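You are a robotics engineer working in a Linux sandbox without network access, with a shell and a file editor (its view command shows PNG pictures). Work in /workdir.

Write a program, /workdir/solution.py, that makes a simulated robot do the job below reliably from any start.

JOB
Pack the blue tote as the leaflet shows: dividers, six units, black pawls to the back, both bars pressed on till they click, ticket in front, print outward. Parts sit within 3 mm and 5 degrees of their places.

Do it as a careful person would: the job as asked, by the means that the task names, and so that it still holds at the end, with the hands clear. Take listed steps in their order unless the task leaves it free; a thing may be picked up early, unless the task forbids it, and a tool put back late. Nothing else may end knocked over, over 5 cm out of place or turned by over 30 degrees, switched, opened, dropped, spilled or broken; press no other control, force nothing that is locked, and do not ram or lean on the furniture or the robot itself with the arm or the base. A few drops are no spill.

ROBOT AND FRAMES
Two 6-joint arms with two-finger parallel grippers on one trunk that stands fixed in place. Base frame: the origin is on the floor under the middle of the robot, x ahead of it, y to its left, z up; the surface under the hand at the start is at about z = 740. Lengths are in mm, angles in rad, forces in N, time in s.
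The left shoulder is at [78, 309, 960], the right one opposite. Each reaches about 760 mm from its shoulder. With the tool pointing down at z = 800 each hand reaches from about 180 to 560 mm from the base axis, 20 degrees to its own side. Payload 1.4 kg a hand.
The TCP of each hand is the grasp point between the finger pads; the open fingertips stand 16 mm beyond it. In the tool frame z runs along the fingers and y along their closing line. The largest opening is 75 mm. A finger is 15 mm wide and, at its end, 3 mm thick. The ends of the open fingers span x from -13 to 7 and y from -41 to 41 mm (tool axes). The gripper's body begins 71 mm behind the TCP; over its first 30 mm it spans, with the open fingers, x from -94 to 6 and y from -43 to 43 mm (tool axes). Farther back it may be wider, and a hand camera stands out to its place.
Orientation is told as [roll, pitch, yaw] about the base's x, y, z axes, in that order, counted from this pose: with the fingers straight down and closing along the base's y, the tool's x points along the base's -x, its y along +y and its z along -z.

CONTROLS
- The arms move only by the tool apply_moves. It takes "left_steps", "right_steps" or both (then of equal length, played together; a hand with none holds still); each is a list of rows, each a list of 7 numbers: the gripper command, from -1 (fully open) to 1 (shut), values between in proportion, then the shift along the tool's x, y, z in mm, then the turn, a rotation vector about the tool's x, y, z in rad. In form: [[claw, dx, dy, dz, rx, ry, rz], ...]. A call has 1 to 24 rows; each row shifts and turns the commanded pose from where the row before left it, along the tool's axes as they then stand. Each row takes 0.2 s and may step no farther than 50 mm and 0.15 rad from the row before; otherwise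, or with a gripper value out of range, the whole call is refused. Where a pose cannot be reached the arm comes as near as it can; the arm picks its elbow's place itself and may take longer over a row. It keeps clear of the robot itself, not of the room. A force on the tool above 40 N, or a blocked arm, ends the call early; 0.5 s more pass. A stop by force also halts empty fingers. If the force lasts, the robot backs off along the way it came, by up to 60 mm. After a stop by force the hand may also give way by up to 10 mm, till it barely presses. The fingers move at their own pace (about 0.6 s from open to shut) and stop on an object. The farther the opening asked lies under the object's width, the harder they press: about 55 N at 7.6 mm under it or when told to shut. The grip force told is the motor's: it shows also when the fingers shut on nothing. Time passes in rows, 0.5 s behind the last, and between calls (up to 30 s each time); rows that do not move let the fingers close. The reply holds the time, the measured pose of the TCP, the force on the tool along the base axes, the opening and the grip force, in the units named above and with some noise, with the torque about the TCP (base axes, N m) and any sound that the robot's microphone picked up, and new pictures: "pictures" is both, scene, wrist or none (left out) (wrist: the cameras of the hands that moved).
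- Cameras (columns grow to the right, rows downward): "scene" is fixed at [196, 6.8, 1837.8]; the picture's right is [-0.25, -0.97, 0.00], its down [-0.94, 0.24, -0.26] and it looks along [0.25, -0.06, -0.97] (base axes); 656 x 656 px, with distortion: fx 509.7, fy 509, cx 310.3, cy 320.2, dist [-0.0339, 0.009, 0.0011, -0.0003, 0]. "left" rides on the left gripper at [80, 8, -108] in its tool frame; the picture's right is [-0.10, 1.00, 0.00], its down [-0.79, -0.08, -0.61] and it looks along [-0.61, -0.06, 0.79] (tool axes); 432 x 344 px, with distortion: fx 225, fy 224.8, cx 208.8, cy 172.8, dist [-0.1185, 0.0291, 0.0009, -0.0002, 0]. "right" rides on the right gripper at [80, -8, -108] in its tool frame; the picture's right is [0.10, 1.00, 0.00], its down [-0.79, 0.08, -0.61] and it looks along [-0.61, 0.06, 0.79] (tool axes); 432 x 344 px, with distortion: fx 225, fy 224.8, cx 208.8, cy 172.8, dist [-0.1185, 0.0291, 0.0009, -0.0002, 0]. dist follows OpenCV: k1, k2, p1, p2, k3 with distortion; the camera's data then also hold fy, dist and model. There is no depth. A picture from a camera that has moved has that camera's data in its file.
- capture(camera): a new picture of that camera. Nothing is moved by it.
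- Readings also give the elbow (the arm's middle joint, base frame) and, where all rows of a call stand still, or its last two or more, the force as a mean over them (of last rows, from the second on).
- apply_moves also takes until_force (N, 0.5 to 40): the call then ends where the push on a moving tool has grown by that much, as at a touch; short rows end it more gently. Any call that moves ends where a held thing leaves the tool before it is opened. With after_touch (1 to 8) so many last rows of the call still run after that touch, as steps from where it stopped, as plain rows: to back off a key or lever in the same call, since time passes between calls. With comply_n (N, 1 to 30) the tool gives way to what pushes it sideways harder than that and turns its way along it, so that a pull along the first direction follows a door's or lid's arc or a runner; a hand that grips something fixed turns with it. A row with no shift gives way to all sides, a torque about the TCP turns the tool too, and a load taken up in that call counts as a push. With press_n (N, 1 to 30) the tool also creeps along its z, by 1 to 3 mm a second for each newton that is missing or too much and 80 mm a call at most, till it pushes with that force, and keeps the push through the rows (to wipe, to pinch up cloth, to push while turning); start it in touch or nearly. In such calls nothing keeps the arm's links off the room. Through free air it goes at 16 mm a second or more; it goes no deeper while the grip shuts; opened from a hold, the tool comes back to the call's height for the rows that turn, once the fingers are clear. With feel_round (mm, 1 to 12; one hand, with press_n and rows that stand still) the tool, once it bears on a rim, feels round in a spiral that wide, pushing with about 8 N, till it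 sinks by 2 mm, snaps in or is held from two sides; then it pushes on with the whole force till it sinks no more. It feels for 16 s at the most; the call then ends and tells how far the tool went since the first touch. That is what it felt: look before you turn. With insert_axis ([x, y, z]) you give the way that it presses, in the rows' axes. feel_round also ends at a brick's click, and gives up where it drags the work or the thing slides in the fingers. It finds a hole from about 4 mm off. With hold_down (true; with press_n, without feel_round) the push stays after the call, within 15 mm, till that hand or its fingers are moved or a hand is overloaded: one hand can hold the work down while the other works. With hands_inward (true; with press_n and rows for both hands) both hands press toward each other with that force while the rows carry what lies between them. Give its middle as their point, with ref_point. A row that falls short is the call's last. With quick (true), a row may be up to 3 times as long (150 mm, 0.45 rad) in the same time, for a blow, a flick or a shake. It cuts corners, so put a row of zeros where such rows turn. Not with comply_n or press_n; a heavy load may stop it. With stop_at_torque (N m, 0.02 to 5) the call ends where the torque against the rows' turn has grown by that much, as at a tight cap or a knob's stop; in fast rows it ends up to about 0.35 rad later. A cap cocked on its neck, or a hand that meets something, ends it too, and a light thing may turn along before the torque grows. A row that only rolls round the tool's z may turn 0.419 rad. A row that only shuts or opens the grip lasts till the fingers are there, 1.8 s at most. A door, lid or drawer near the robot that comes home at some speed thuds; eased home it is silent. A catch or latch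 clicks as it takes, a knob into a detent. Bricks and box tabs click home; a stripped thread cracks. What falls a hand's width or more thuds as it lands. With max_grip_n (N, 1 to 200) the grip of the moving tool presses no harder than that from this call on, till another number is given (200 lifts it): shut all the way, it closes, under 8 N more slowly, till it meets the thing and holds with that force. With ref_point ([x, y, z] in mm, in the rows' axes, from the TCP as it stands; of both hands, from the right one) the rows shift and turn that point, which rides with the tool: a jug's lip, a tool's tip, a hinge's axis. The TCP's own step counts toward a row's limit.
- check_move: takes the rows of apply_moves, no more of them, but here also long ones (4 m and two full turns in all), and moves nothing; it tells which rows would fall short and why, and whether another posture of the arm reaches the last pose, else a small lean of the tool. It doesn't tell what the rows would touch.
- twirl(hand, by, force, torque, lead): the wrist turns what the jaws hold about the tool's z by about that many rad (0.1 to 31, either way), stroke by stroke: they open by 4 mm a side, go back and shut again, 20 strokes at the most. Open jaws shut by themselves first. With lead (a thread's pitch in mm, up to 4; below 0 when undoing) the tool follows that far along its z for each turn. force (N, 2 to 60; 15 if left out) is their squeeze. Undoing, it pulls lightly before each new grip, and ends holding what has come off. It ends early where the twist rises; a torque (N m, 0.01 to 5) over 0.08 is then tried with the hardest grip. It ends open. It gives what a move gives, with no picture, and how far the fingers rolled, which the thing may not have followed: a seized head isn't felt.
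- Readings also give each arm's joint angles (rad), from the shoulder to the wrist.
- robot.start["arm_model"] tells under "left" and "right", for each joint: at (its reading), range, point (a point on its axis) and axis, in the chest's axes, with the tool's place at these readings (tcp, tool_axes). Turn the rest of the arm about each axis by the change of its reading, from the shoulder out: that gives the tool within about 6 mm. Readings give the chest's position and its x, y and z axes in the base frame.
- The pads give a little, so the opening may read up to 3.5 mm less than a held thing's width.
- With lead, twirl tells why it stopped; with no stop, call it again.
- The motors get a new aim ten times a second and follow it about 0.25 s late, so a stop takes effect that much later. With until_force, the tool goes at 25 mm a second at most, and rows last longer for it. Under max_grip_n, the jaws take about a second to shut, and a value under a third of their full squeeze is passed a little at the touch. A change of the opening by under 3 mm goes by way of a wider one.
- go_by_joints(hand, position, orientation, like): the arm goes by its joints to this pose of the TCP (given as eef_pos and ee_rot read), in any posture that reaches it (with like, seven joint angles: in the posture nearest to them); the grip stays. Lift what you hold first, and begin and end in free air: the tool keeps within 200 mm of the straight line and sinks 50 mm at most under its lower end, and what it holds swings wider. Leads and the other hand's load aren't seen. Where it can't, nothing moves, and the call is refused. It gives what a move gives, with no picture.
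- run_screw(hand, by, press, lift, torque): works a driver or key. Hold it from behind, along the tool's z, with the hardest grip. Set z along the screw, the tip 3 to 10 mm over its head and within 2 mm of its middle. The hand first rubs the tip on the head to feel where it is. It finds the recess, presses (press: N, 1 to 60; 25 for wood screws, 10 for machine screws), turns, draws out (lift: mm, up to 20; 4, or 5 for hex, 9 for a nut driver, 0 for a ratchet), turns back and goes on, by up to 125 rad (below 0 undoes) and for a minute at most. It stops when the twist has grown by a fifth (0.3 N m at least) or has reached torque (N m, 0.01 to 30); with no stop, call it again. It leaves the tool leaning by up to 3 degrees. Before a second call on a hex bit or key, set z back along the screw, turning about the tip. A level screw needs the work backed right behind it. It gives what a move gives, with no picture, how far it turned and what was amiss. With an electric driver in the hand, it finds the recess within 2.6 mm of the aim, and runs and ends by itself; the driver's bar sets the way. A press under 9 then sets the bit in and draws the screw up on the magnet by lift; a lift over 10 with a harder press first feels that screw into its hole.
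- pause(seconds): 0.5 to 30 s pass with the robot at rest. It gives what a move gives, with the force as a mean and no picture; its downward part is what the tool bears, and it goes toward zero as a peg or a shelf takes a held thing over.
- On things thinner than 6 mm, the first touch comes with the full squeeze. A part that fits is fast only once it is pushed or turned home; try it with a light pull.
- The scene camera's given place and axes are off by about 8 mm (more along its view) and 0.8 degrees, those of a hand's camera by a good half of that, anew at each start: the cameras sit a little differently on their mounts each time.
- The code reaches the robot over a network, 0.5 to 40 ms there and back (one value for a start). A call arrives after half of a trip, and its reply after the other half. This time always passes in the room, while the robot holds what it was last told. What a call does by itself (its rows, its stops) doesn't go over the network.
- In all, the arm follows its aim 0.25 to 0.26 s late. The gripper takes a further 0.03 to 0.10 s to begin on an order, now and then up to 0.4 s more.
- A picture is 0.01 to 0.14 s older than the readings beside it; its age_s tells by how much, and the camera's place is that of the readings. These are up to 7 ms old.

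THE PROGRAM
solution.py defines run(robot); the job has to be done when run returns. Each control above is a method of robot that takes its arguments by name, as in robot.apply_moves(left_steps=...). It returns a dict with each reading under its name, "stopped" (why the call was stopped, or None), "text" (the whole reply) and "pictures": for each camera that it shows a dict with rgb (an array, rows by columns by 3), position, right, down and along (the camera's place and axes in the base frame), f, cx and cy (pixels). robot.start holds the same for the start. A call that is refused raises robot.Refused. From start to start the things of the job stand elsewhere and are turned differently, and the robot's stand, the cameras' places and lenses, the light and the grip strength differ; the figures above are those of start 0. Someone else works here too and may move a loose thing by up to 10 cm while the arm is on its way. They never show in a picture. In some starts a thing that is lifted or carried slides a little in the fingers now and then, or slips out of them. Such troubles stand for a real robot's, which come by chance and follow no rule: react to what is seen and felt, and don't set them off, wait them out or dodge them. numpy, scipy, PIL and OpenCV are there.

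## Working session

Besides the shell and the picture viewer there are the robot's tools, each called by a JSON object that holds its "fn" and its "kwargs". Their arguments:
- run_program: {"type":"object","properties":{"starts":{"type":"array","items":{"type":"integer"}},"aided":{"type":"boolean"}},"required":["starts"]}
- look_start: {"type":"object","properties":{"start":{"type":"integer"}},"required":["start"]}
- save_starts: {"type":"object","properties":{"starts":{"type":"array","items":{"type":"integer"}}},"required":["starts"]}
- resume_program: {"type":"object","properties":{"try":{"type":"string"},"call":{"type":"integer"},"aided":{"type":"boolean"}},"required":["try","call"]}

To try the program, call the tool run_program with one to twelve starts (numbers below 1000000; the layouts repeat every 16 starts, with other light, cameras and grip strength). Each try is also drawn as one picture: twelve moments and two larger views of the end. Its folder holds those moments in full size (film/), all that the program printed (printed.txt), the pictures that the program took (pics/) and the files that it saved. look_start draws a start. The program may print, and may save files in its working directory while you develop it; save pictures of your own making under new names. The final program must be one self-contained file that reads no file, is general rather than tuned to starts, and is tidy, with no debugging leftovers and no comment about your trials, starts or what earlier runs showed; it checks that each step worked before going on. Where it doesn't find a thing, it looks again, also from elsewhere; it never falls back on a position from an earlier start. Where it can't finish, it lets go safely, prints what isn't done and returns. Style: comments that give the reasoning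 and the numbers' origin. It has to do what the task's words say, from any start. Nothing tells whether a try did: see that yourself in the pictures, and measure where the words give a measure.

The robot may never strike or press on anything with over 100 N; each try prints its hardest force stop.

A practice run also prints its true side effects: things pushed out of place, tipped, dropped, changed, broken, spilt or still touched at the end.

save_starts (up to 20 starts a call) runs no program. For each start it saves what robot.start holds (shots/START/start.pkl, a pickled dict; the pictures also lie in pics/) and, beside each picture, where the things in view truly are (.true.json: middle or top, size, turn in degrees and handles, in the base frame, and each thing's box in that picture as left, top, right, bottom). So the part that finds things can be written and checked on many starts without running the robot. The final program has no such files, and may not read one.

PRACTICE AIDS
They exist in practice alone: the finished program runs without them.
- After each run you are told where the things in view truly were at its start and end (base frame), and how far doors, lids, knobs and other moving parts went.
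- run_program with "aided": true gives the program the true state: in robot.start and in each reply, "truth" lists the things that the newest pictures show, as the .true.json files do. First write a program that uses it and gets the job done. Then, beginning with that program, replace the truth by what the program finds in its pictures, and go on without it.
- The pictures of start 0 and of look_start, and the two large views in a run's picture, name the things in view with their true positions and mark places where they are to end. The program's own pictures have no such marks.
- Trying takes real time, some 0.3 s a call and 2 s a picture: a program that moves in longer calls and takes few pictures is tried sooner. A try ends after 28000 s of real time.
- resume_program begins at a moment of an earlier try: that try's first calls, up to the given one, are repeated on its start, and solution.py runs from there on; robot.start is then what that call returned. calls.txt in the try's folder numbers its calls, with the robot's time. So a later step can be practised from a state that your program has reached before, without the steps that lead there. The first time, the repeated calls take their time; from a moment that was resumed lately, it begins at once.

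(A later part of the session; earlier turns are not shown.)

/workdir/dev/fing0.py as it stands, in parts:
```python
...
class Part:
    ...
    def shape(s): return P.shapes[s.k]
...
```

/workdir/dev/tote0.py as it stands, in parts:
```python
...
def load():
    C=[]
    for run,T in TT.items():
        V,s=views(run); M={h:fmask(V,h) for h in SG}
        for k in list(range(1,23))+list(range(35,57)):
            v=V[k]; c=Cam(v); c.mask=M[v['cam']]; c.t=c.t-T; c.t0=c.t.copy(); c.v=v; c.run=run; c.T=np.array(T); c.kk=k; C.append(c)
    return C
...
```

```bash
cd /workdir; cat src/g_hands.py src/h_job.py
```

```text
# ----------------------------------------------------------------------------
# Picking parts up and setting them down
# ----------------------------------------------------------------------------

RISE = 78.0  # mm: lifts a part from the tote's floor, or from the rack, clear of everything


def raised(frame, height):
    return shifted(frame, height * UP)


class Relief:
    """A height map with 1 mm cells round a place: it tests many grips at once, each with
    its way down from above."""

    HALF = 300

    def __init__(self, centre, bodies):
        self.corner = centre[:2] - self.HALF
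        self.heights = np.full((2 * self.HALF,) * 2, TABLE_Z, np.float32)
        solids = [place(frame, corners) for shape, frame in bodies for corners in shape.corners]
        for points in sorted(solids, key=lambda points: points[:, 2].max()):
            outline = cv2.convexHull(np.rint(points[:, :2] - self.corner).astype(np.int32))
            cv2.fillConvexPoly(self.heights, outline, points[:, 2].max())

    def clears(self, tools, points, beside, above):
        """For each tool pose, whether its points keep these distances (mm)."""
        disc = cv2.getStructuringElement(cv2.MORPH_ELLIPSE, (2 * beside + 1,) * 2)
        placed = points @ tools[:, :3, :3].transpose(0, 2, 1) + tools[:, None, :3, 3]
        x, y = np.clip(placed[..., :2] - self.corner + 0.5, 0, 2 * self.HALF - 1).astype(int).T
        return (placed[..., 2].T > cv2.dilate(self.heights, disc)[y, x] + above).all(0)


class Hands(Survey):
    def rate(self, arm, part, frame):
        """Each grip's cost with the part at frame: low where the joints have room, infinite
        out of reach or where the hand does not fit. The fingers are better known than the
        camera, so they may pass closer."""
        tools = frame @ part.grips
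        margin = np.minimum(arm.margin(tools), arm.margin(pose(RISE * UP) @ tools))
        good = margin > 0.02
        if good.any():
            others = [(thing.shape, thing.frame) for thing in self.located([part])]
            relief = Relief(frame[:3, 3], others + [(part.shape, frame)])
            good[good] = relief.clears(tools[good], arm.outline(part.opening, (1, -1)), 3, 2)
            good[good] = relief.clears(tools[good], arm.outline(0, (0,)), 8, 8)
        return np.where(good, (part.costs + 0.12 / (abs(margin) + 0.05)) / 2, np.inf)

    def confirm(self, arm, part, shift):
        """Look whether a part that stands free is still where it was, give or take shift (mm)."""
        part.unsettle(standing(shift, shift / 100))
        self.tote.unsettle(standing(0.5, 0.002))
        return self.see(self.picture(arm), [part], [self.tote, self.rack], 0.5)

    def pick(self, arm, part, grip):
        arm.set_opening(OPEN)
        self.travel(arm, raised(part.frame @ grip, RISE))
        seen = self.confirm(arm, part, 2.5)
        if seen:
            arm.set_opening(part.opening)
            arm.move(raised(part.frame @ grip, 34))
            seen = self.confirm(arm, part, 0.7) or self.shares.get(part, 1) > 0.3
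        if not seen:
            part.lose()
            raise Trouble(f"the {part.name} is not where it was")
        arm.move(arm.hovering(part.frame @ grip, 5), 8)
        arm.aim(part.frame @ grip, TIP[None], 1.2)
        arm.land(part.frame @ grip, TIP[None], 0)
        arm.set_opening(0)
        part.take(arm)
        # The pads give, so the opening reads up to 3.5 mm under the width.
        if not -4 < arm.opening - part.width < 2:
            part.lose()
            raise Trouble(f"the fingers did not close on the {part.name}")
        arm.move(raised(arm.tool, RISE), 12)

    def watch(self, arm, tool, target, yaw):
        """Have the other hand's camera look at target from the side, clear of this tool pose."""
        watcher, joints = self.other(arm), arm.joints_for(tool)
        for distance in (230, 260, 300, 340, 380, 420):
            vantage = self.vantage(watcher, target, yaw, distance, 30 * DEG)
            if vantage is not None and self.arm_gap(watcher, watcher.joints_for(vantage), joints) > 35:
                self.travel(watcher, vantage)
                return [watcher, arm]
        return [arm]

    def look_at(self, part, cameras):
        """Fit a part and the tote, each in whichever picture shows it."""
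        found = set()
        for camera in cameras:
            self.see(self.picture(camera), [], [part, self.tote], 0.6)
            found |= {thing for thing, share in self.shares.items() if share >= 0.6}
        return found

    def look_at_load(self, arm, cameras, slide):
        """The load may have slid by so many mm in the fingers, and turned by as many degrees."""
        part = arm.held
        self.tote.unsettle(standing(0.7, 0.003))
        for share in (1, 3):
            part.unsettle(share * slide * np.array([1, 0.03, 1, 0.03 * DEG, DEG, part.spin * DEG]))
            if part in self.look_at(part, cameras):
                return
        raise Trouble(f"the {part.name} is not seen in the hand")

    def target(self, arm, goal, height=0.0):
        """The tool's pose that has its load this high over goal, which is in the tote's frame."""
        return arm.tool_for(raised(self.tote.frame @ goal, height))

    def misfit(self, part, goal):
        """How far each of the part's tips is from its place, along the tote's axes."""
        return place(inv(self.tote.frame) @ part.frame, part.tips) - place(goal, part.tips)

    def approach(self, arm, goal, entry, hover, tolerance, cameras):
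        """Land the load entry mm over goal, from a hover that much higher again."""
        part = arm.held
        over_rim = TOTE_RIM + 20 - place(goal, part.tips)[0, 2]
        self.travel(arm, self.target(arm, goal, max(entry + 25, over_rim)))
        self.look_at_load(arm, cameras, 3.0)
        arm.move(arm.hovering(self.target(arm, goal, entry), hover), 10)
        self.look_at_load(arm, cameras, 1.0)
        arm.aim(self.target(arm, goal, entry), part.keys(arm), tolerance)
        arm.land(self.target(arm, goal, entry), part.keys(arm), 2)

    def release(self, arm, frame, sigmas, carrier):
        """Let go of the load, which is then expected at frame, and rise clear of it."""
        part, arm.held = arm.held, None
        part.put(frame, sigmas, carrier)
        arm.relax()
        arm.set_opening(part.opening)
        arm.move(raised(arm.tool, 55), 12)
        arm.set_opening(OPEN)

    def press(self, point, forces):
        """Press on a point (tote's frame) with shut fingertips, harder step by step; true if
        something snapped. The hand that can stand most upright does it, as a leaning wrist
        gives way."""
        options = []
        for arm, yaw, lean in itertools.product(self.arms.values(), (-25, 0, 25), LEANS[LEANS >= 0]):
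            tool = grip_at(*place(self.tote.frame, point), yaw * DEG, lean)
            margin = arm.margin(np.array([tool, raised(tool, 40)])).min()
            if margin > 0.05:
                options.append((lean + 0.06 / margin + abs(yaw) / 500, arm, inv(self.tote.frame) @ tool))
        _, arm, tool = min(options, key=lambda option: option[0])
        arm.set_opening(0)
        self.travel(arm, raised(self.tote.frame @ tool, 40))
        self.tote.unsettle(standing(1, 0.003))
        self.see(self.picture(arm), [self.tote])
        arm.move(arm.hovering(self.tote.frame @ tool, 7), 12)
        arm.aim(self.tote.frame @ tool, TIP[None], 1.2)
        arm.land(self.tote.frame @ tool, TIP[None], 3)
        self.heard = ""
        for force in forces:
            if not self.snapped():
                arm.push(place(arm.tool, TIP), force)
        arm.relax()
        arm.move(raised(arm.tool, 40), touching=True)
        arm.set_opening(OPEN)
        self.tote.unsettle(standing(2, 0.01))
        return self.snapped()

    def snapped(self):
        return "snap" in self.heard or "click" in self.heard


# ----------------------------------------------------------------------------
# The job
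# ----------------------------------------------------------------------------

# The parts' places in the tote's frame, as the leaflet shows them.
HALF_TURN = flat(0, 0, 0, np.pi)
LONG_PLACE = flat(0, 0, FLOOR, np.pi / 2)
SHORT_PLACES = [flat(0, y, FLOOR) for y in (SLOT_Y, -SLOT_Y)]
BAR_PLACES = [flat(0, y, TOTE_RIM) for y in (SOCKET_Y, -SOCKET_Y)]
TICKET_PLACE = flat(-108.6, 0, 14, np.pi / 2)
# Cells that are hard to reach come first, while the others can still serve as stopovers.
CELLS = [flat(52.5 * x, 88.9 * y, FLOOR) for x, y in ((1, -1), (-1, -1), (1, 0), (1, 1), (-1, 0), (-1, 1))]
TUBE_IN_CELL = pose((3.8, 0, 0))  # a unit sits in the middle of its cell, its tube a little behind
# Where an insertion has failed, the next aims lie round the first (mm along and across).
AIM_OFFSETS = [(0, 0), (0, 0), (0, 1.2), (0, -1.2), (1.2, 0), (-1.2, 0)]
TRIES = 8


class Job(Hands):
    def __init__(self, robot):
        super().__init__(robot)
        self.packed = {}  # part: its place in the tote's frame
        self.spots = []  # places on the table where units have stood

    def holder(self, part):
        return part.carrier if isinstance(part.carrier, Arm) else None

    def persist(self, step, *arguments):
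        """Repeat a step until it says that it is done."""
        trouble = Trouble("a part does not stay in its place")
        for attempt in range(TRIES):
            try:
                if step(attempt, *arguments):
                    return
            except Trouble as error:
                trouble = error
                self.recover(error)
        raise trouble

    def recover(self, error):
        for arm in self.arms.values():
            if self.clearance(arm, arm.joints) < 12:
                if not arm.held and arm.asked_opening == 0:
                    arm.set_opening(arm.opening + 12)
                arm.move(raised(arm.tool, 50), 10, touching=True)
        for part in self.things:
            if part.nominal is None:
                raise RuntimeError("lost " + part.name)

    def fetch(self, parts, places):
        """Take up whichever of these parts goes best to one of the places; give that place."""
        frames = [self.tote.frame @ goal for goal in places]
        for part in parts:
            arm = self.holder(part)
            if arm:
                return arm, max(places, key=lambda goal: arm.margin(self.target(arm, goal)))
        options = []
        for arm, part in itertools.product(self.arms.values(), parts):
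            here = self.rate(arm, part, part.frame)
            for goal, frame in zip(places, frames):
                costs = here + self.rate(arm, part, frame) if np.isfinite(here).any() else here
                options.append((costs.min(), arm, part, part.grips[costs.argmin()], goal))
        cost, arm, part, grip, goal = min(options, key=lambda option: option[0])
        if cost == np.inf:
            raise Trouble(f"no grip takes the {part.name} to its place")
        self.pick(arm, part, grip)
        return arm, goal

    def insert(self, attempt, arm, goal, entry, hover, watch_yaw):
        """Thread the load into its guides, which it meets entry mm over goal, and let go."""
        part = arm.held
        cameras = self.watch(arm, self.target(arm, goal, entry), place(self.tote.frame @ goal, (0, 0, entry)),
                             watch_yaw * arm.side)
        aim = goal @ pose((*AIM_OFFSETS[attempt % len(AIM_OFFSETS)], 0))
        self.approach(arm, aim, entry, hover, 0.7, cameras)
        # The first 15 mm show whether both ends went in; the soft arm leans with some 4 N.
        arm.move(self.target(arm, aim, max(entry - 15, -4)), 4, touching=True)
        self.look_at_load(arm, cameras, 1.5)
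        if self.misfit(part, goal)[:, 2].max() > entry - 5:
            arm.move(raised(arm.tool, hover + 12), 8, touching=True)
            raise Trouble(f"the {part.name} does not go in")
        if entry > 15:
            arm.move(self.target(arm, goal, -4), 8, touching=True)
            self.look_at_load(arm, cameras, 1.5)
        height = max(self.misfit(part, goal)[:, 2].mean(), 0)
        self.release(arm, self.tote.frame @ raised(goal, height / 2), [0.8, 0.8, 1.5 + height / 2, 0.02, 0.02, 0.005],
                     self.tote)
        if part not in self.look_at(part, cameras):
            part.lose()
            raise Trouble(f"the {part.name} is not seen in its place")
        return part

    def put_divider(self, attempt, parts, goal, watch_yaw):
        arm, goal = self.fetch([part for part in parts if part not in self.packed], [goal, goal @ HALF_TURN])
        part = self.insert(attempt, arm, goal, SLOT_TOP - 1 - FLOOR, 12, watch_yaw)
        self.packed[part] = goal
        return True

    def put_bar(self, attempt, goal):
        arm, goal = self.fetch([bar for bar in self.bars if bar not in self.packed], [goal, goal @ HALF_TURN])
        bar = self.insert(attempt, arm, goal, PIN_LENGTH - 1, 7, 80 * DEG)
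        self.packed[bar] = goal
        return True

    def latch_bar(self, attempt, goal):
        """Both pins snap together, at some 15 N; pressing on one end does nothing."""
        return self.press(place(goal, (0, 0, BAR_HEIGHT)), (8, 12, 16, 20, 24))

    def put_ticket(self, attempt):
        arm, goal = self.fetch([self.ticket], [TICKET_PLACE])
        self.packed[self.insert(attempt, arm, goal, TOTE_RIM - 4 - goal[2, 3], 8, 20 * DEG)] = goal
        return True

    def stopovers(self, unit):
        """Free places to turn a unit at, or to leave it for the other hand."""
        frames = [self.tote.frame @ cell @ turn @ TUBE_IN_CELL for cell in CELLS for turn in (np.eye(4), HALF_TURN)]
        frames += [flat(*spot, TABLE_Z, yaw) for spot in self.spots for yaw in np.arange(8) * 45 * DEG]
        outline = unit.shape.outline[unit.shape.outline[:, 2] < UNIT_BODY + 1][::4]
        return [frame for frame in frames if self.gap(place(frame, outline), [unit], 8) > 3.5]

    def next_leg(self, unit, goal, stopovers):
        """The first leg of the cheapest way to goal: its cost in all, arm, grip and end.
        A leg costs as much as an awkward grip."""
        frames, arms = [goal, unit.frame, *stopovers], list(self.arms.values())
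        rates = np.array([[self.rate(arm, unit, frame) for frame in frames] for arm in arms])
        legs = np.array([(rates + rates[:, [k]]).min((0, 2)) for k in range(len(frames))]) + 2.5
        remaining = np.r_[0, np.full(len(frames) - 1, np.inf)]
        for _ in range(2):
            remaining = np.minimum(remaining, (legs + remaining).min(1))
        end = (legs[1] + remaining).argmin()
        side, grip = np.unravel_index((rates[:, 1] + rates[:, end]).argmin(), rates[:, 1].shape)
        return legs[1, end] + remaining[end], arms[side], unit.grips[grip], frames[end]

    def put_unit(self, attempt, goal):
        """One leg on a unit's way to goal; true once it stands there."""
        loose = [unit for unit in self.units if unit not in self.packed]
        unit = next((unit for unit in loose if self.holder(unit)), None)
        if not unit:
            frame = self.tote.frame @ goal
            inside = [unit for unit in loose if np.linalg.norm((unit.frame - frame)[:2, 3]) < 30]
            plans = [(*self.next_leg(unit, frame, []), unit) for unit in inside or loose]
            if min(plan[0] for plan in plans) > 6:
                nearest = sorted(inside or loose, key=lambda unit: np.linalg.norm(unit.frame[:2, 3] - (300, frame[1, 3])))
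                plans += [(*self.next_leg(unit, frame, self.stopovers(unit)), unit) for unit in nearest[:1]]
            cost, arm, grip, end, unit = min(plans, key=lambda plan: plan[0])
            if cost == np.inf:
                raise Trouble("no grip takes a unit to its cell")
            self.leg_end = inv(self.tote.frame) @ end
            self.pick(arm, unit, grip)
        arm, end = self.holder(unit), self.leg_end
        self.approach(arm, end, 0, 5, 0.6, [arm])
        in_tote = abs(end[1, 3]) < TOTE_Y
        self.release(arm, self.tote.frame @ end, standing(1.5, 0.03), self.tote if in_tote else None)
        if not self.see(self.picture(arm), [unit], [self.tote]):
            unit.lose()
            raise Trouble("a unit is not seen where it was set down")
        if self.unit_sits(unit, goal):
            self.packed[unit] = goal
        return unit in self.packed

    def unit_sits(self, unit, goal):
        """The task allows 3 mm and 5 degrees; the rest is left for the camera's error."""
        error = inv(self.tote.frame @ goal) @ unit.frame
        return np.linalg.norm(error[:2, 3]) < 1.7 and abs(yaw_of(error)) < 3 * DEG

    def pack(self):
        self.survey()
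        self.spots = [unit.frame[:2, 3] for unit in self.located() if unit in self.units]
        self.persist(self.put_divider, [self.long], LONG_PLACE, 40 * DEG)
        for goal in SHORT_PLACES:
            self.persist(self.put_divider, self.shorts, goal, 75 * DEG)
        for cell in CELLS:
            self.persist(self.put_unit, cell @ TUBE_IN_CELL)
        for goal in BAR_PLACES:
            self.persist(self.put_bar, goal)
            self.persist(self.latch_bar, goal)
        self.persist(self.put_ticket)
        for arm in self.arms.values():
            self.park(arm)
```

```bash
cd /workdir; cat dev/mk.sh dev/log_head.py dev/full.py dev/lib.py dev/ov.py dev/crop.py dev/plan0.py dev/plan2.py dev/free.py
```

```text
#!/bin/bash
cd /workdir; cat src/[a-z]_*.py dev/log_head.py "$@" > solution.py; python -c "import ast;ast.parse(open('solution.py').read())"


import pickle as _pickle, time as _time, traceback as _tb, os as _os
np.set_printoptions(precision=1,suppress=True,linewidth=170)
LOG=open('log.txt','w',buffering=1); STATE={'calls':0,'pics':0,'clock':0,'truth':{}}
def P(*a): print(f"[{STATE['calls']} {STATE['clock']:.0f}s]",*a,file=LOG)
def extra(r): return [x for x in r['text'].split('\n') if x and not x.startswith(('left_','right_','chest','clock','truth','stops so far')) and 'joints allow' not in x]
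class Logged:
    def __init__(s,robot):
        s._r=robot; s.start=robot.start; s.Refused=robot.Refused; s.log=[('start',{},robot.start)]
    def __getattr__(s,n):
        def f(**k):
            r=getattr(s._r,n)(**k); s.log.append((n,k,r)); STATE['calls']+=1; STATE['clock']=r.get('clock',STATE['clock'])
            if r.get('truth'): STATE['truth']=r['truth']
            if n!='capture' and extra(r): P('  robot:',' | '.join(extra(r))[:300])
            return r
        return f
    def note(s,tag,**k): s.log.append(('note',dict(k,tag=tag),None))
    def save(s): _pickle.dump(s.log,open('log.pkl','wb'))
def _overlay(view,sc=2):
    e=view.fit.edges; im=cv2.resize(view.image.astype(np.uint8),None,fx=sc,fy=sc,interpolation=cv2.INTER_CUBIC)
    for p,g in zip(e.pixels,getattr(view.fit,'good',[])):
        cv2.circle(im,tuple(int(round(x)) for x in (p+.5)*sc-.5),1,(0,255,0) if g else (255,0,0),-1)
    return im[::-1,::-1] if im.shape[0]!=im.shape[1] else im
_os.makedirs('ov',exist_ok=True)
def fmt(F): return f"{F[:3,3]} r{rotvec(F[:3,:3])/DEG}"
def diff(A,B): return f"{A[:3,3]-B[:3,3]} r{rotvec(A[:3,:3]@B[:3,:3].T)/DEG}"
QUIET=[]
_see=Bench.see
def see(self,view,needed,helpers=(),accept=.55):
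    if QUIET: return _see(self,view,needed,helpers,accept)
    rel=lambda t:inv(view.locate()[0])@t.frame
    before=[rel(t) for t in needed]; ok=_see(self,view,needed,helpers,accept); STATE['pics']+=1; n=STATE['pics']
    if hasattr(view,'fit'):
        cv2.imwrite(f'ov/{n:03d}.jpg',_overlay(view)[...,::-1]); C=view.locate()[0]
        P(f'see#{n}',ok,' '.join(f'{t.name.replace("divider","").replace("hand ","").strip()}:{s:.2f}' for t,s in view.fit.shares.items() if not isinstance(t,HandPart) or s<.6),f'doubt {getattr(view.fit,"doubt",0):.1f}',*[diff(t.frame,C@b) for t,b in zip(needed[:1],before)])
    return ok
Bench.see=see
_move=Arm.move
def move(self,goal,*a,**k):
    t=self.tool; s=_move(self,goal,*a,**k); P(f'  move {self.name} by {goal[:3,3]-t[:3,3]} err',diff(self.tool,goal),'F',self.force,s or ''); return s
Arm.move=move
_aim=Arm.aim
def aim(self,goal,keys,tol):
    c=STATE['calls']; m0=self.landing(goal,keys)[1]; r=_aim(self,goal,keys,tol); P(f'  aim {r} in {STATE["calls"]-c}: {abs(m0[:-3]).max():.1f} ->',self.landing(goal,keys)[1]); return r
Arm.aim=aim
_land=Arm.land
def land(self,goal,keys,beyond):
    s=_land(self,goal,keys,beyond); P(f'  land {beyond} err',(place(self.tool,keys)-place(goal,keys)).ravel(),'F',self.force,s or ''); return s
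Arm.land=land
def truth(j,part):
    tr=STATE['truth']; T=[t for t in tr if 'tote' in t['name']]; c=[x for x in tr if part.name in x['name']]
    mid=place(part.frame,(part.shape.low+part.shape.high)/2)
    if c:
        c=min(c,key=lambda x:np.linalg.norm(x['centre']-mid)); P('TRUTH',part.name,c['centre'],c['yaw'],c['tilt'],c['foot_top_z'],'tote',T and (T[0]['centre'][:2],T[0]['yaw']),'| est',fmt(inv(j.tote.frame)@part.frame))
def _hook(cls,name,after=None,before=None):
    f=getattr(cls,name)
    def g(self,*a,**k):
        if before: before(self,*a)
        r=f(self,*a,**k)
        if after: after(self,r,*a)
        return r
    setattr(cls,name,g)
_hook(Hands,'pick',before=lambda j,arm,part,grip:P('PICK',arm.name,part.name,part.frame[:2,3],round(yaw_of(part.frame)/DEG),'tip',place(grip,TIP),'lean',round(np.arcsin(-grip[2,0])/DEG)),after=lambda j,r,arm,*a:P('  width',arm.opening))
_hook(Job,'recover',before=lambda j,e:P('TROUBLE',e))
_hook(Job,'insert',after=lambda j,part,*a:truth(j,part))
_hook(Job,'unit_sits',after=lambda j,r,unit,goal:(P('SITS',r,diff(inv(j.tote.frame)@unit.frame,goal)),truth(j,unit)))
_hook(Arm,'push',after=lambda a,r,p,f:P('  push',f,a.force))
_hook(Hands,'look_at_load',after=lambda j,r,arm,*a:P('  load',fmt(inv(j.tote.frame)@arm.held.frame),'inhand',arm.belief.mean[arm.held.block]*[1,1,1,57,57,57]))
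_hook(Survey,'choose',before=lambda *a:QUIET.append(1),after=lambda j,r,v,t,*a:(QUIET.clear(),P('choose',t.name,r,fmt(t.frame) if r else '')))
def logged(go):
    def run(robot):
        robot=Logged(robot); t0=_time.time()
        try: go(robot)
        except Exception: P(_tb.format_exc()); print(_tb.format_exc().strip().split("\n")[-1][-90:])
        finally: robot.save(); P('real',_time.time()-t0,'cpu',_time.process_time())
    return run
def go(robot): Job(robot).pack()
run=logged(go)
import os,glob
os.environ.setdefault('OMP_NUM_THREADS','1'); os.environ.setdefault('OPENBLAS_NUM_THREADS','1')
import pickle,time
for _f in sorted(glob.glob('/workdir/src/[a-z]_*.py')): exec(compile(open(_f).read(),_f,'exec'))
np.set_printoptions(precision=2,suppress=True,linewidth=170)
from data import views,sheet,grid
def overlay(view,sc=2,flip=True):
    e=view.fit.edges; im=cv2.resize(view.image.astype(np.uint8),None,fx=sc,fy=sc,interpolation=cv2.INTER_CUBIC)
    for p,g,m,n in zip(e.pixels,getattr(view.fit,'good',[]),getattr(view.fit,'miss',[]),e.normal):
        cv2.circle(im,tuple(int(round(x)) for x in (p+.5)*sc-.5),1,(0,255,0) if g else (255,0,0),-1)
    return im[::-1,::-1] if flip and im.shape[0]!=im.shape[1] else im
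def shots(run):
    L=pickle.load(open(f'/workdir/runs/{run}/log.pkl','rb')); out=[]; note=None; last=L[0][2]
    for n,k,r in L:
        if n=='note': note=k
        elif n=='capture':
            p=dict(r['pictures'][k['camera']]); p.update(note); p['last']=last; out.append(p)
        else: last=r
    return out,L[0][2]
class Fake:
    def __init__(s,start): s.start=start
def up(p): return p['rgb'][::-1,::-1]
def replay(run):
    """job with robot=None-like; yields (camera, view) while feeding the replies"""
    L=pickle.load(open(glob.glob(f'/workdir/runs/{run}*')[0]+'/log.pkl','rb'))
    return L
def feed(j,L):
    for n,k,r in L[1:]:
        if n=='note': continue
        if n=='capture':
            c=k['camera']; p=r['pictures'][c]
            yield c,(j.arms[c].view(p) if c!='scene' else View(p,lambda p=p:j.belief.frame(np.eye(4),None,camera_pose(p),j.scene_error)))
        else:
            for a in j.arms.values(): a.read(r)
import sys,cv2,numpy as np,glob
from data import sheet
run=sys.argv[1]; ns=[int(x) for x in sys.argv[2].split(',')]; sc=float(sys.argv[3]) if len(sys.argv)>3 else .6
d=glob.glob(f'/workdir/runs/{run}*')[0]
ims=[cv2.imread(f'{d}/ov/{n:03d}.jpg')[...,::-1] for n in ns]
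ims=[cv2.resize(i,None,fx=sc*864/i.shape[1],fy=sc*864/i.shape[1],interpolation=cv2.INTER_AREA) for i in ims]
sheet(ims,cols=int(sys.argv[4]) if len(sys.argv)>4 else (3 if sc<.7 else 2),labels=ns)
import sys,cv2,numpy as np,glob
from data import sheet
# crop.py run n:x0,y0,x1,y1(fractions) ...
d=glob.glob(f'/workdir/runs/{sys.argv[1]}*')[0]; ims=[]
for a in sys.argv[2:]:
    n,b=a.split(':'); x0,y0,x1,y1=map(float,b.split(',')); im=cv2.imread(f'{d}/ov/{int(n):03d}.jpg')[...,::-1]; h,w=im.shape[:2]
    c=im[int(y0*h):int(y1*h),int(x0*w):int(x1*w)]; ims.append(cv2.resize(c,None,fx=750/c.shape[1],fy=750/c.shape[1],interpolation=cv2.INTER_CUBIC))
sheet(ims,cols=2)
from lib import *
from free import TOTES
import json
def setup(n,cls=None):
    st=pickle.load(open(f'/workdir/shots/{n}/start.pkl','rb')); tr=json.load(open(f'/workdir/shots/{n}/pics/000_scene.true.json'))['things']
    j=(cls or Hands)(Fake(st)); j.tote.put(flat(*TOTES[n],740),np.zeros(6)); j.expect_rack()
    for a in j.arms.values(): a.joints=np.r_[PARK_SWING,TUCKED[1:]]
    for s,t in zip(j.shorts,[t for t in tr if t['name']=='short divider']): s.put(flat(*t['centre'][:2],752,t['yaw']*DEG),np.zeros(6))
    for s,t in zip(j.units,[t for t in tr if 'unit' in t['name']]): s.put(flat(*t['centre'][:2],740,(t['yaw']+180)*DEG)@pose((3.4,0,0)),np.zeros(6))
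    return j
if __name__=='__main__':
  for n in (0,1,2,4,5,7,8,10,13):
    j=setup(n); arm=j.right; t0=time.time(); out=[]
    for part,goal in ((j.long,flat(0,0,FLOOR,np.pi/2)),(j.shorts[0],flat(0,SLOT_Y,FLOOR)),(j.shorts[1],flat(0,-SLOT_Y,FLOOR)),(j.bars[0],flat(0,89,64)),(j.bars[1],flat(0,-89,64)),(j.ticket,flat(-108,0,19,np.pi/2))):
        if part.nominal is None: continue
        opts=[(*j.best_grip(arm,part,[part.frame,j.tote.frame@g]),g) for g in (goal,goal@flat(0,0,0,np.pi))[:1 if part is j.ticket else 2]]
        cost,grip,goal=min(opts,key=lambda o:o[0]); 
        out.append(f"{part.name[:4]} {cost:.1f}"+(f" x{place(grip,TIP)[0]:.0f} l{np.arcsin(-grip[2,0])/DEG:.0f}" if grip is not None else '')); part.put(j.tote.frame@goal,np.zeros(6))
    print(n,TOTES[n],' | '.join(out),round(time.time()-t0,1))
from plan0 import *
import sys
for n in map(int,sys.argv[1:]):
    j=setup(n,Job); t0=time.time(); out=[]
    for part,goal in zip([j.long,*j.shorts],[LONG_PLACE,*SHORT_PLACES]): part.put(j.tote.frame@goal,np.zeros(6))
    j.units=j.located() and [u for u in j.units if u.nominal is not None]; j.spots=[u.frame[:2,3] for u in j.units]
    def pick(arm,unit,grip): out.append(f"{arm.name[0]}{round(np.arcsin(-grip[2,0])/DEG)}"); unit.carrier=None; j.cur=unit; raise StopIteration
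    j.pick=pick
    try:
      for cell in CELLS:
        goal=cell@TUBE_IN_CELL
        for k in range(4):
            try: j.put_unit(0,goal)
            except StopIteration: pass
            j.cur.put(j.tote.frame@j.leg_end,np.zeros(6))
            if j.unit_sits(j.cur,goal): j.packed[j.cur]=goal; out.append('|'); break
            out.append('(%d,%d,%d)'%(*j.leg_end[:2,3],yaw_of(j.leg_end)/DEG))
    except Trouble as e: out.append(str(e))
    print(n,TOTES[n],len(j.units),' '.join(out),round(time.time()-t0))
from lib import *
import sys
TS=tote_shape(); rng=np.random.default_rng(0)
TOTES=[(552,-85),(452,15),(452,-35),(552,-35),(502,15),(452,65),(502,-35),(552,15),(502,65),(552,-35),(552,65),(552,15),(452,15),(402,115),(552,-85),(502,65)]
def free(run,limit=14):
    L=replay(run); n0=int(run.split('start')[1]); T=flat(*TOTES[n0%16],740); st=L[0][2]; out={'left':[],'right':[]}
    j=Rig(Fake(st)); last={}
    for h,a in j.arms.items(): observe(j.belief,a.view(st['pictures'][h]),a.parts,lambda:[])
    for n,k,r in L[1:]:
        if n=='note': continue
        if n!='capture':
            for a in j.arms.values(): a.read(r)
        elif k['camera']!='scene' and len(out[k['camera']])<limit:
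            h=k['camera']; p=r['pictures'][h]; m=camera_pose(p); best=None; a=j.arms[h]; a.view(p)
            uv=View(p,lambda:(m,None)).project(place(T,[[0,0,50]]))[0]
            if not(60<uv[0]<370 and 40<uv[1]<260 and place(inv(m),place(T,[0,0,50]))[2]>100) or a.opening<60: continue
            for it in range(5):
                B=Belief(); t=Thing(B,'t',TS); t.put(T,np.zeros(6)); cb=B.add([10,10,10,.05,.05,.04]); B.mean[cb]=last.get(h,0)+rng.normal(size=6)*[4,4,4,.02,.02,.02]*(it>0)
                v=View(p,lambda:B.frame(np.eye(4),None,m,cb))
                hid=lambda:[(x.shape,v.locate()[0]@inv(a.mount)@pose((0,x.sign*37.5,0))) for x in a.parts]
                s=observe(B,v,[t],hid,.3).get(t,0)
                if best is None or s>best[0]: best=(s,B.mean[cb].copy(),v.locate()[0],B.cov[cb,cb].copy())
                if s>.72: break
            if best[0]>.7:
                last[h]=best[1]; mount=j.belief.frame(np.eye(4),None,a.mount,a.mount_error)[0]
                out[h].append(dict(q=a.joints.copy(),play=a.play.copy(),cam=best[2],mount=mount,cov=best[3],err=best[1]))
    return out
if __name__=='__main__':
    R={r:free(r) for r in ('005_start1','005_start6','005_start12','007_start5','007_start13','008_start2','008_start10')}
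    pickle.dump(R,open('free.pkl','wb'))
```

```bash
cd /workdir; ls runs/013_start7 runs/013_start7/film | head -40; ls v; python - <<'E'
import cv2,numpy as np
a=cv2.imread('start0/pics/000_scene.png'); print(a.shape)
cv2.imwrite('v/a.png',cv2.resize(a,None,fx=1.3,fy=1.3,interpolation=cv2.INTER_CUBIC))
E
```

```text
runs/013_start7:
calls.txt
film
film.png
log.pkl
log.txt
ov
pics
printed.txt
solution.py

runs/013_start7/film:
00_0s.png
01_40s.png
02_65s.png
03_123s.png
04_153s.png
05_219s.png
06_277s.png
07_389s.png
08_482s.png
09_666s.png
10_781s.png
11_887s.png
a.png
b.png
(656, 656, 3)
```

View /workdir/v/a.png

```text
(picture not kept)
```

```bash
cd /workdir; grep -n -E "PICK|TROUBLE|TRUTH|land|load|aim|move" runs/013_start1/log.txt | sed -n 1,62p | cut -c1-200
```

```text
33:[31 88s] PICK right long divider [ 437.8 -247.6] 0 tip [ 0.   0.  29.7] lean 15
35:[36 112s]   move right by [  0.7  -1.6 -44.3] err [-0.6  0.2 -0.1] r[0.  0.2 0.2] F [-0.4  0.6 -0.3] 
37:[38 114s]   move right by [  2.5   0.8 -29. ] err [ 0.8 -0.   0.6] r[ 0.1 -0.1 -0. ] F [ 1.   0.1 -0.9] 
38:[38 114s]   aim True in 0: 0.5 -> [-0.5  0.1 -0.  -0.  -0.   0. ]
39:[39 116s]   land 0 err [0.5 0.1 0.4] F [ 0.  -0.2 -0.1] 
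40:[41 119s]   move right by [ 0.  0. 78.] err [-2.8 -0.4 -2.9] r[-0.1  0.5 -0. ] F [-0.1 -0.3 -0.8] 
44:[46 132s]   load [-0.9  3.1 85.6] r[ 0.3 -0.3 89.9] inhand [-2.   0.   1.1  0.1 -0.2  0. ]
45:[47 134s]   move right by [  2.9  -1.1 -16.9] err [-2.3 -0.7 -6.6] r[-0.6  0.7  0.1] F [ 4.4  5.  -0.5] 
48:[49 134s]   load [-0.5  0.8 61.7] r[-0.4 -0.1 90.2] inhand [-2.2 -0.   0.3  0.   0.1  0. ]
49:[54 141s]   aim True in 5: 1.9 -> [-0.4 -0.7  0.1 -0.6 -0.7 -0.1  0.2 -0.3 -0. ]
50:[55 143s]   land 2 err [ 0.4  0.4 -1.6  0.9  0.4 -0.2] F [-1.5 -1.2 -0.9] 
51:[56 146s]   move right by [ -1.1  -0.6 -14.1] err [ 0.7  0.8 -1.8] r[ 0.   0.1 -0. ] F [ 0.6  1.4 -0.1] 
54:[58 146s]   load [-0.3  1.3 40.4] r[ 0.1  0.2 90. ] inhand [-2.5 -0.  -0.3 -0.   0.1  0. ]
55:[59 148s]   move right by [  0.1  -1.4 -40.4] err [0.5 1.2 4.5] r[-0.1  0.1  0. ] F [4.4 4.1 2.1] 
58:[61 148s]   load [0.2 0.7 4.6] r[-0.2  0.2 90. ] inhand [-2.1 -0.1 -0.8 -0.   0.3  0. ]
59:[64 154s]   move right by [ 0.  0. 55.] err [-1.8 -1.8 -2.1] r[-0.4  0.5 -0.1] F [4.2 2.9 1. ] 
62:[67 155s] TRUTH long divider [452.0, 16.0, 769.0] 90.0 0 [744.0, 794.0] tote ([452.0, 15.0], -90.0) | est [0.1 0.2 5.3] r[ 0.1  0.7 89.9]
63:[67 155s] PICK right short divider [ 456.3 -213.6] -4 tip [-20.    0.   30.2] lean 20
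65:[72 166s]   move right by [  1.1  -1.9 -46.1] err [-2.2 -0.9 -3.7] r[-0.   0.3 -0.1] F [-0.6 -0.8  0.1] 
67:[74 168s]   move right by [  5.7   1.6 -25.3] err [ 0.2  0.4 -0.5] r[0.  0.1 0.1] F [ 0.3  0.2 -0.7] 
68:[74 168s]   aim True in 0: 0.4 -> [-0.4 -0.4 -0.  -0.  -0.  -0. ]
69:[75 170s]   land 0 err [0.4 0.6 0.4] F [-0.6  0.5  0.5] 
70:[77 174s]   move right by [ 0.  0. 78.] err [-0.5  0.2 -1.8] r[-0.1  0.4 -0.1] F [ 1.7  0.2 -0.3] 
74:[81 183s]   load [ 1.2 44.5 86.6] r[ 0.3 -0.   0.3] inhand [-1.5 -0.1 -1.  -0.1  0.  -0. ]
75:[82 185s]   move right by [  0.3   2.3 -17.9] err [-2.8 -2.9 -5.3] r[-0.8  0.6 -0.1] F [3.6 3.5 0.4] 
78:[84 185s]   load [-2.2 43.6 63.3] r[ 0.1 -0.1 -0.1] inhand [-0.7 -0.1 -1.2 -0.1  0.2  0. ]
79:[88 191s]   aim True in 4: 3.3 -> [ 0.6  0.1 -0.   0.6  0.4  0.  -0.   0.  -0.1]
80:[89 193s]   land 2 err [-0.9 -0.  -1.3 -0.9 -0.5 -1.1] F [-2.2 -1.2 -0.8] 
81:[90 195s]   move right by [  0.9   0.3 -13.8] err [-0.2  0.1  3.5] r[ 0.1 -0.1 -0. ] F [-1.4 -1.8 -0.7] 
84:[92 195s]   load [-0.4 45.  47.1] r[ 0.1 -0.3  0. ] inhand [-0.6 -0.1 -1.7 -0.2  0.1  0. ]
85:[93 198s]   move right by [  0.4  -0.4 -47. ] err [-0.   0.2  5.8] r[-0.  -0.1  0. ] F [-0.1 -0.9  1.2] 
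88:[95 198s]   load [-0.  45.   5.8] r[-0.  -0.1 -0.1] inhand [-0.6 -0.1 -1.7 -0.2  0.2  0. ]
89:[98 202s]   move right by [ 0.  0. 55.] err [-0.3 -0.2 -1.3] r[-0.   0.1  0. ] F [-3.1 -2.9 -1.9] 
92:[101 204s] TRUTH short divider [452.0, 60.0, 769.0] 0.0 0 [744.0, 794.0] tote ([452.0, 15.0], -90.0) | est [-0.  44.9  5.6] r[-0.2 -0.2  0. ]
93:[101 204s] PICK right short divider [ 480.5 -165.9] 0 tip [20.   0.  29.7] lean 15
95:[106 212s]   move right by [ -0.9  -2.  -44.3] err [ 0.2 -0.4  0.4] r[-0.  -0.3  0.1] F [-0.4 -0.6 -0.2] 
97:[108 214s]   move right by [  1.3   1.1 -29.6] err [ 0.4 -0.   0.5] r[ 0.1 -0.1 -0.2] F [ 0.4 -0.6 -0.1] 
98:[108 214s]   aim True in 0: 0.2 -> [-0.2  0.1 -0.  -0.1  0.   0.1]
99:[109 216s]   land 0 err [0.5 0.5 0.5] F [ 1.2 -0.3  0. ] 
100:[111 220s]   move right by [ 0.  0. 78.] err [-1.1 -0.1 -4.3] r[-0.3  0.8  0. ] F [ 2.   0.8 -1.4] 
104:[115 225s]   load [ -6.9 -44.4  82.8] r[0.  0.7 0.4] inhand [ 3.3 -0.1 -2.5 -0.1  0.4  0. ]
105:[116 227s]   move right by [  8.2   1.3 -13.9] err [-0.8 -0.3  0.1] r[ 0.1  0.  -0. ] F [-0.4 -0.1 -1.1] 
108:[118 227s]   load [  2.  -42.9  68.5] r[ 0.7 -1.3 -0.1] inhand [ 3.9 -0.2 -2.4 -0.   0.3  0. ]
109:[119 229s]   aim True in 1: 1.0 -> [ 0.2  0.  -0.1  0.2 -0.4  0.1 -0.1  0.2  0.1]
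110:[120 231s]   land 2 err [-0.3 -0.6  2.7 -0.3 -0.2  1.1] F [ 1.5  1.1 -0.3] 
111:[121 233s]   move right by [  0.7   0.6 -17. ] err [2.  0.7 2.1] r[ 0.2 -0.6 -0.1] F [-1.8 -0.5 -0.8] 
114:[123 233s]   load [  3.4 -43.8  45. ] r[ 0.1 -0.8 -0.2] inhand [ 3.4 -0.2 -2.9 -0.   0.2  0.1]
115:[124 236s]   move right by [ -2.9  -0.6 -45.3] err [ 2.8  1.4 37.1] r[ 0.4 -1.  -0.2] F [-1.   0.3 11.5] 
118:[126 236s]   load [  3.5 -43.2  38.6] r[ 0.3 -1.1 -0.1] inhand [ 3.8 -0.2 -3.8  0.   0.3  0.1]
119:[129 241s]   move right by [ 0.  0. 55.] err [-1.  -1.1 -2.2] r[-0.1  0.2 -0. ] F [-2.8 -2.6 -0.3] 
122:[132 242s] TRUTH short divider [455.0, -28.0, 802.0] 0.0 1 [775.0, 829.0] tote ([452.0, 15.0], -90.0) | est [  0.7 -44.2  39.1] r[-0.6 -0.3 -0.1]
123:[132 242s] PICK left unit [452.3 242.4] 6 tip [ 0.9 -2.3 42.8] lean 30
125:[137 249s]   move left by [ -2.5  -0.5 -46.4] err [0.2 0.3 0.5] r[-0. -0. -0.] F [-1.   0.4 -1.8] 
127:[139 251s]   move left by [  2.4  -0.1 -29. ] err [ 0.1 -0.5 -0.4] r[-0.1  0.2  0.3] F [ 0.4  0.  -0.4] 
128:[139 251s]   aim True in 0: 0.5 -> [-0.2  0.5 -0.   0.1 -0.1 -0.2]
129:[140 253s]   land 0 err [ 0.6 -0.8  1.5] F [-1.1 -0.2  0.4] 
130:[142 257s]   move left by [ 0.  0. 78.] err [-1.5 -0.9 -2.4] r[ 0.   0.5 -0.1] F [ 1.7  0.3 -1.6] 
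133:[146 268s]   load [ 57.6 -87.6  89.3] r[-1.1 -0.3  0.3] inhand [ 0.2 -0.1  0.1  0.1 -0.7 -0.2]
134:[147 271s]   move left by [ -0.1  -3.  -80.4] err [-1.2  0.1 -0.3] r[0.1 0.2 0.1] F [-0.8  0.6  0.9] 
137:[149 271s] TROUBLE the unit is not seen in the hand
138:[150 274s]   move left by [ 0.  0. 50.] err [-1.2  0.4 -5.2] r[0.5 0.6 0. ] F [ 4.1 -3.6 -0.2] 
140:[152 276s]   load [ 54.7 -88.4  87. ] r[ 0.   0.1 -0.1] inhand [ 0.3 -0.  -0.   0.1 -0.5 -0.2]
```

{"fn": "save_starts", "kwargs": {"starts": [100,101,102,103,104,105,106,107,108,109,110,111,112,113,114,115,116,117,118,119]}}

```text
shots/100: start.pkl, pics/000_scene.true.json, pics/000_right.true.json, pics/000_left.true.json
shots/101: start.pkl, pics/000_scene.true.json, pics/000_right.true.json, pics/000_left.true.json
shots/102: start.pkl, pics/000_scene.true.json, pics/000_right.true.json, pics/000_left.true.json
shots/103: start.pkl, pics/000_scene.true.json, pics/000_right.true.json, pics/000_left.true.json
shots/104: start.pkl, pics/000_scene.true.json, pics/000_right.true.json, pics/000_left.true.json
shots/105: start.pkl, pics/000_scene.true.json, pics/000_right.true.json, pics/000_left.true.json
shots/106: start.pkl, pics/000_scene.true.json, pics/000_right.true.json, pics/000_left.true.json
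shots/107: start.pkl, pics/000_scene.true.json, pics/000_right.true.json, pics/000_left.true.json
shots/108: start.pkl, pics/000_scene.true.json, pics/000_right.true.json, pics/000_left.true.json
shots/109: start.pkl, pics/000_scene.true.json, pics/000_right.true.json, pics/000_left.true.json
shots/110: start.pkl, pics/000_scene.true.json, pics/000_right.true.json, pics/000_left.true.json
shots/111: start.pkl, pics/000_scene.true.json, pics/000_right.true.json, pics/000_left.true.json
shots/112: start.pkl, pics/000_scene.true.json, pics/000_right.true.json, pics/000_left.true.json
shots/113: start.pkl, pics/000_scene.true.json, pics/000_right.true.json, pics/000_left.true.json
shots/114: start.pkl, pics/000_scene.true.json, pics/000_right.true.json, pics/000_left.true.json
shots/115: start.pkl, pics/000_scene.true.json, pics/000_right.true.json, pics/000_left.true.json
shots/116: start.pkl, pics/000_scene.true.json, pics/000_right.true.json, pics/000_left.true.json
shots/117: start.pkl, pics/000_scene.true.json, pics/000_right.true.json, pics/000_left.true.json
shots/118: start.pkl, pics/000_scene.true.json, pics/000_right.true.json, pics/000_left.true.json
shots/119: start.pkl, pics/000_scene.true.json, pics/000_right.true.json, pics/000_left.true.json
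```

```bash
cd /workdir; tail -1 runs/013_start7/log.txt; ls shots; python - <<'E'
import pickle,glob,json,numpy as np
np.set_printoptions(precision=2,suppress=True)
for d in sorted(glob.glob('shots/*'),key=lambda d:int(d.split('/')[1])):
    st=pickle.load(open(d+'/start.pkl','rb')); p=st['pictures']['scene']; tr=json.load(open(d+'/pics/000_scene.true.json'))['things']
    T=[t for t in tr if 'tote' in t['name']]; K=[t for t in tr if 'ticket' in t['name']]
    print(d[6:],np.round(p['position']).astype(int),np.array(p['along']),round(p['f']),p['rgb'].shape[:2],T and (T[0]['centre'][:2],T[0]['yaw']),K and K[0]['yaw'],sum('unit' in t['name'] for t in tr))
E
```

```text
[515 887s] real 1133.5180275440216 cpu 97.805340681
0
1
10
100
101
102
103
104
105
106
107
108
109
11
110
111
112
113
114
115
116
117
118
119
12
13
14
15
2
3
4
5
6
7
8
9
0 [ 196    7 1838] [ 0.25 -0.06 -0.97] 510 (656, 656) [] -90.0 6
1 [ 151  333 1766] [ 0.21 -0.3  -0.93] 611 (656, 656) ([452.0, 15.0], -90.0) -90.0 6
2 [  23 -351 2076] [ 0.28  0.26 -0.92] 888 (656, 656) ([452.0, -35.0], -90.0) -90.0 6
3 [  96 -214 2122] [ 0.25  0.2  -0.95] 750 (656, 656) ([552.0, -35.0], -90.0) -90.0 6
4 [ 193 -774 1216] [ 0.28  0.86 -0.44] 669 (656, 656) ([502.0, 15.0], -90.0) -90.0 6
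5 [  17   -3 2158] [ 0.27 -0.01 -0.96] 757 (656, 656) ([452.0, 65.0], -90.0) -90.0 6
6 [  64 -112 1799] [ 0.29  0.15 -0.95] 579 (656, 656) [] -90.0 6
7 [ 239  107 1848] [ 0.18 -0.12 -0.98] 539 (656, 656) [] -90.0 6
8 [ 207  -78 1812] [ 0.19  0.1  -0.98] 621 (656, 656) ([502.0, 65.0], -90.0) -90.0 6
9 [ 147 -542 1650] [ 0.29  0.47 -0.83] 602 (656, 656) [] -90.0 6
10 [ 228  188 1807] [ 0.25 -0.11 -0.96] 632 (656, 656) ([552.0, 65.0], -90.0) -90.0 6
11 [ 266 -286 1796] [ 0.19  0.34 -0.92] 687 (656, 656) ([552.0, 15.0], -90.0) -90.0 6
12 [  26  166 1780] [ 0.33 -0.12 -0.94] 640 (656, 656) ([452.0, 15.0], -90.0) -90.0 6
13 [ -22  186 1767] [ 0.42 -0.07 -0.9 ] 665 (656, 656) ([402.0, 115.0], -90.0) -90.0 6
14 [ 215 -199 1839] [ 0.18  0.17 -0.97] 596 (656, 656) [] -90.0 6
15 [ 205    7 1842] [ 0.17  0.05 -0.98] 501 (656, 656) [] -90.0 6
100 [ 193   29 1834] [ 0.19 -0.04 -0.98] 502 (656, 656) [] -90.0 6
101 [-273  788 2236] [ 0.38 -0.41 -0.83] 888 (656, 656) ([452.0, 65.0], -90.0) -90.0 6
102 [ 206 -157 1819] [ 0.19  0.11 -0.98] 693 (656, 656) ([502.0, -35.0], -90.0) -90.0 6
103 [ 219  -12 1845] [ 0.21  0.04 -0.98] 502 (656, 656) [] -90.0 6
104 [  28  203 2144] [ 0.26 -0.14 -0.96] 744 (656, 656) [] -90.0 6
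105 [ 134 -418 1718] [ 0.32  0.41 -0.85] 651 (656, 656) [] -90.0 6
106 [  84  317 2108] [ 0.25 -0.21 -0.94] 757 (656, 656) ([552.0, 65.0], -90.0) -90.0 6
107 [ 138  158 1812] [ 0.27 -0.17 -0.95] 529 (656, 656) [] -90.0 6
108 [ 161 -146 1800] [ 0.23  0.21 -0.95] 659 (656, 656) ([452.0, 15.0], -90.0) -90.0 6
109 [ 110 -117 1771] [ 0.22  0.24 -0.95] 657 (656, 656) ([402.0, 115.0], -90.0) -90.0 6
110 [ 158 -183 1830] [ 0.23  0.16 -0.96] 580 (656, 656) [] -90.0 6
111 [  95    6 1809] [ 0.3  -0.   -0.95] 544 (656, 656) [] -90.0 6
112 [ 147  -35 1827] [ 0.3   0.   -0.96] 494 (656, 656) [] -90.0 6
113 [  51 -113 1786] [ 0.27  0.18 -0.95] 594 (656, 656) [] -90.0 6
114 [ 154 -325 1783] [ 0.19  0.28 -0.94] 690 (656, 656) ([452.0, -35.0], -90.0) -90.0 6
115 [  129 -1220  1256] [ 0.27  0.9  -0.33] 888 (656, 656) [] -90.0 6
116 [-372  852 2151] [ 0.46 -0.48 -0.75] 888 (656, 656) [] -90.0 6
117 [ 163  -14 1783] [ 0.19  0.1  -0.98] 641 (656, 656) ([452.0, 65.0], -90.0) -90.0 6
118 [-191  727 2250] [ 0.36 -0.44 -0.82] 888 (656, 656) ([502.0, -35.0], -90.0) -90.0 6
119 [ 202  -54 1846] [ 0.2   0.1  -0.98] 525 (656, 656) [] -90.0 6
```

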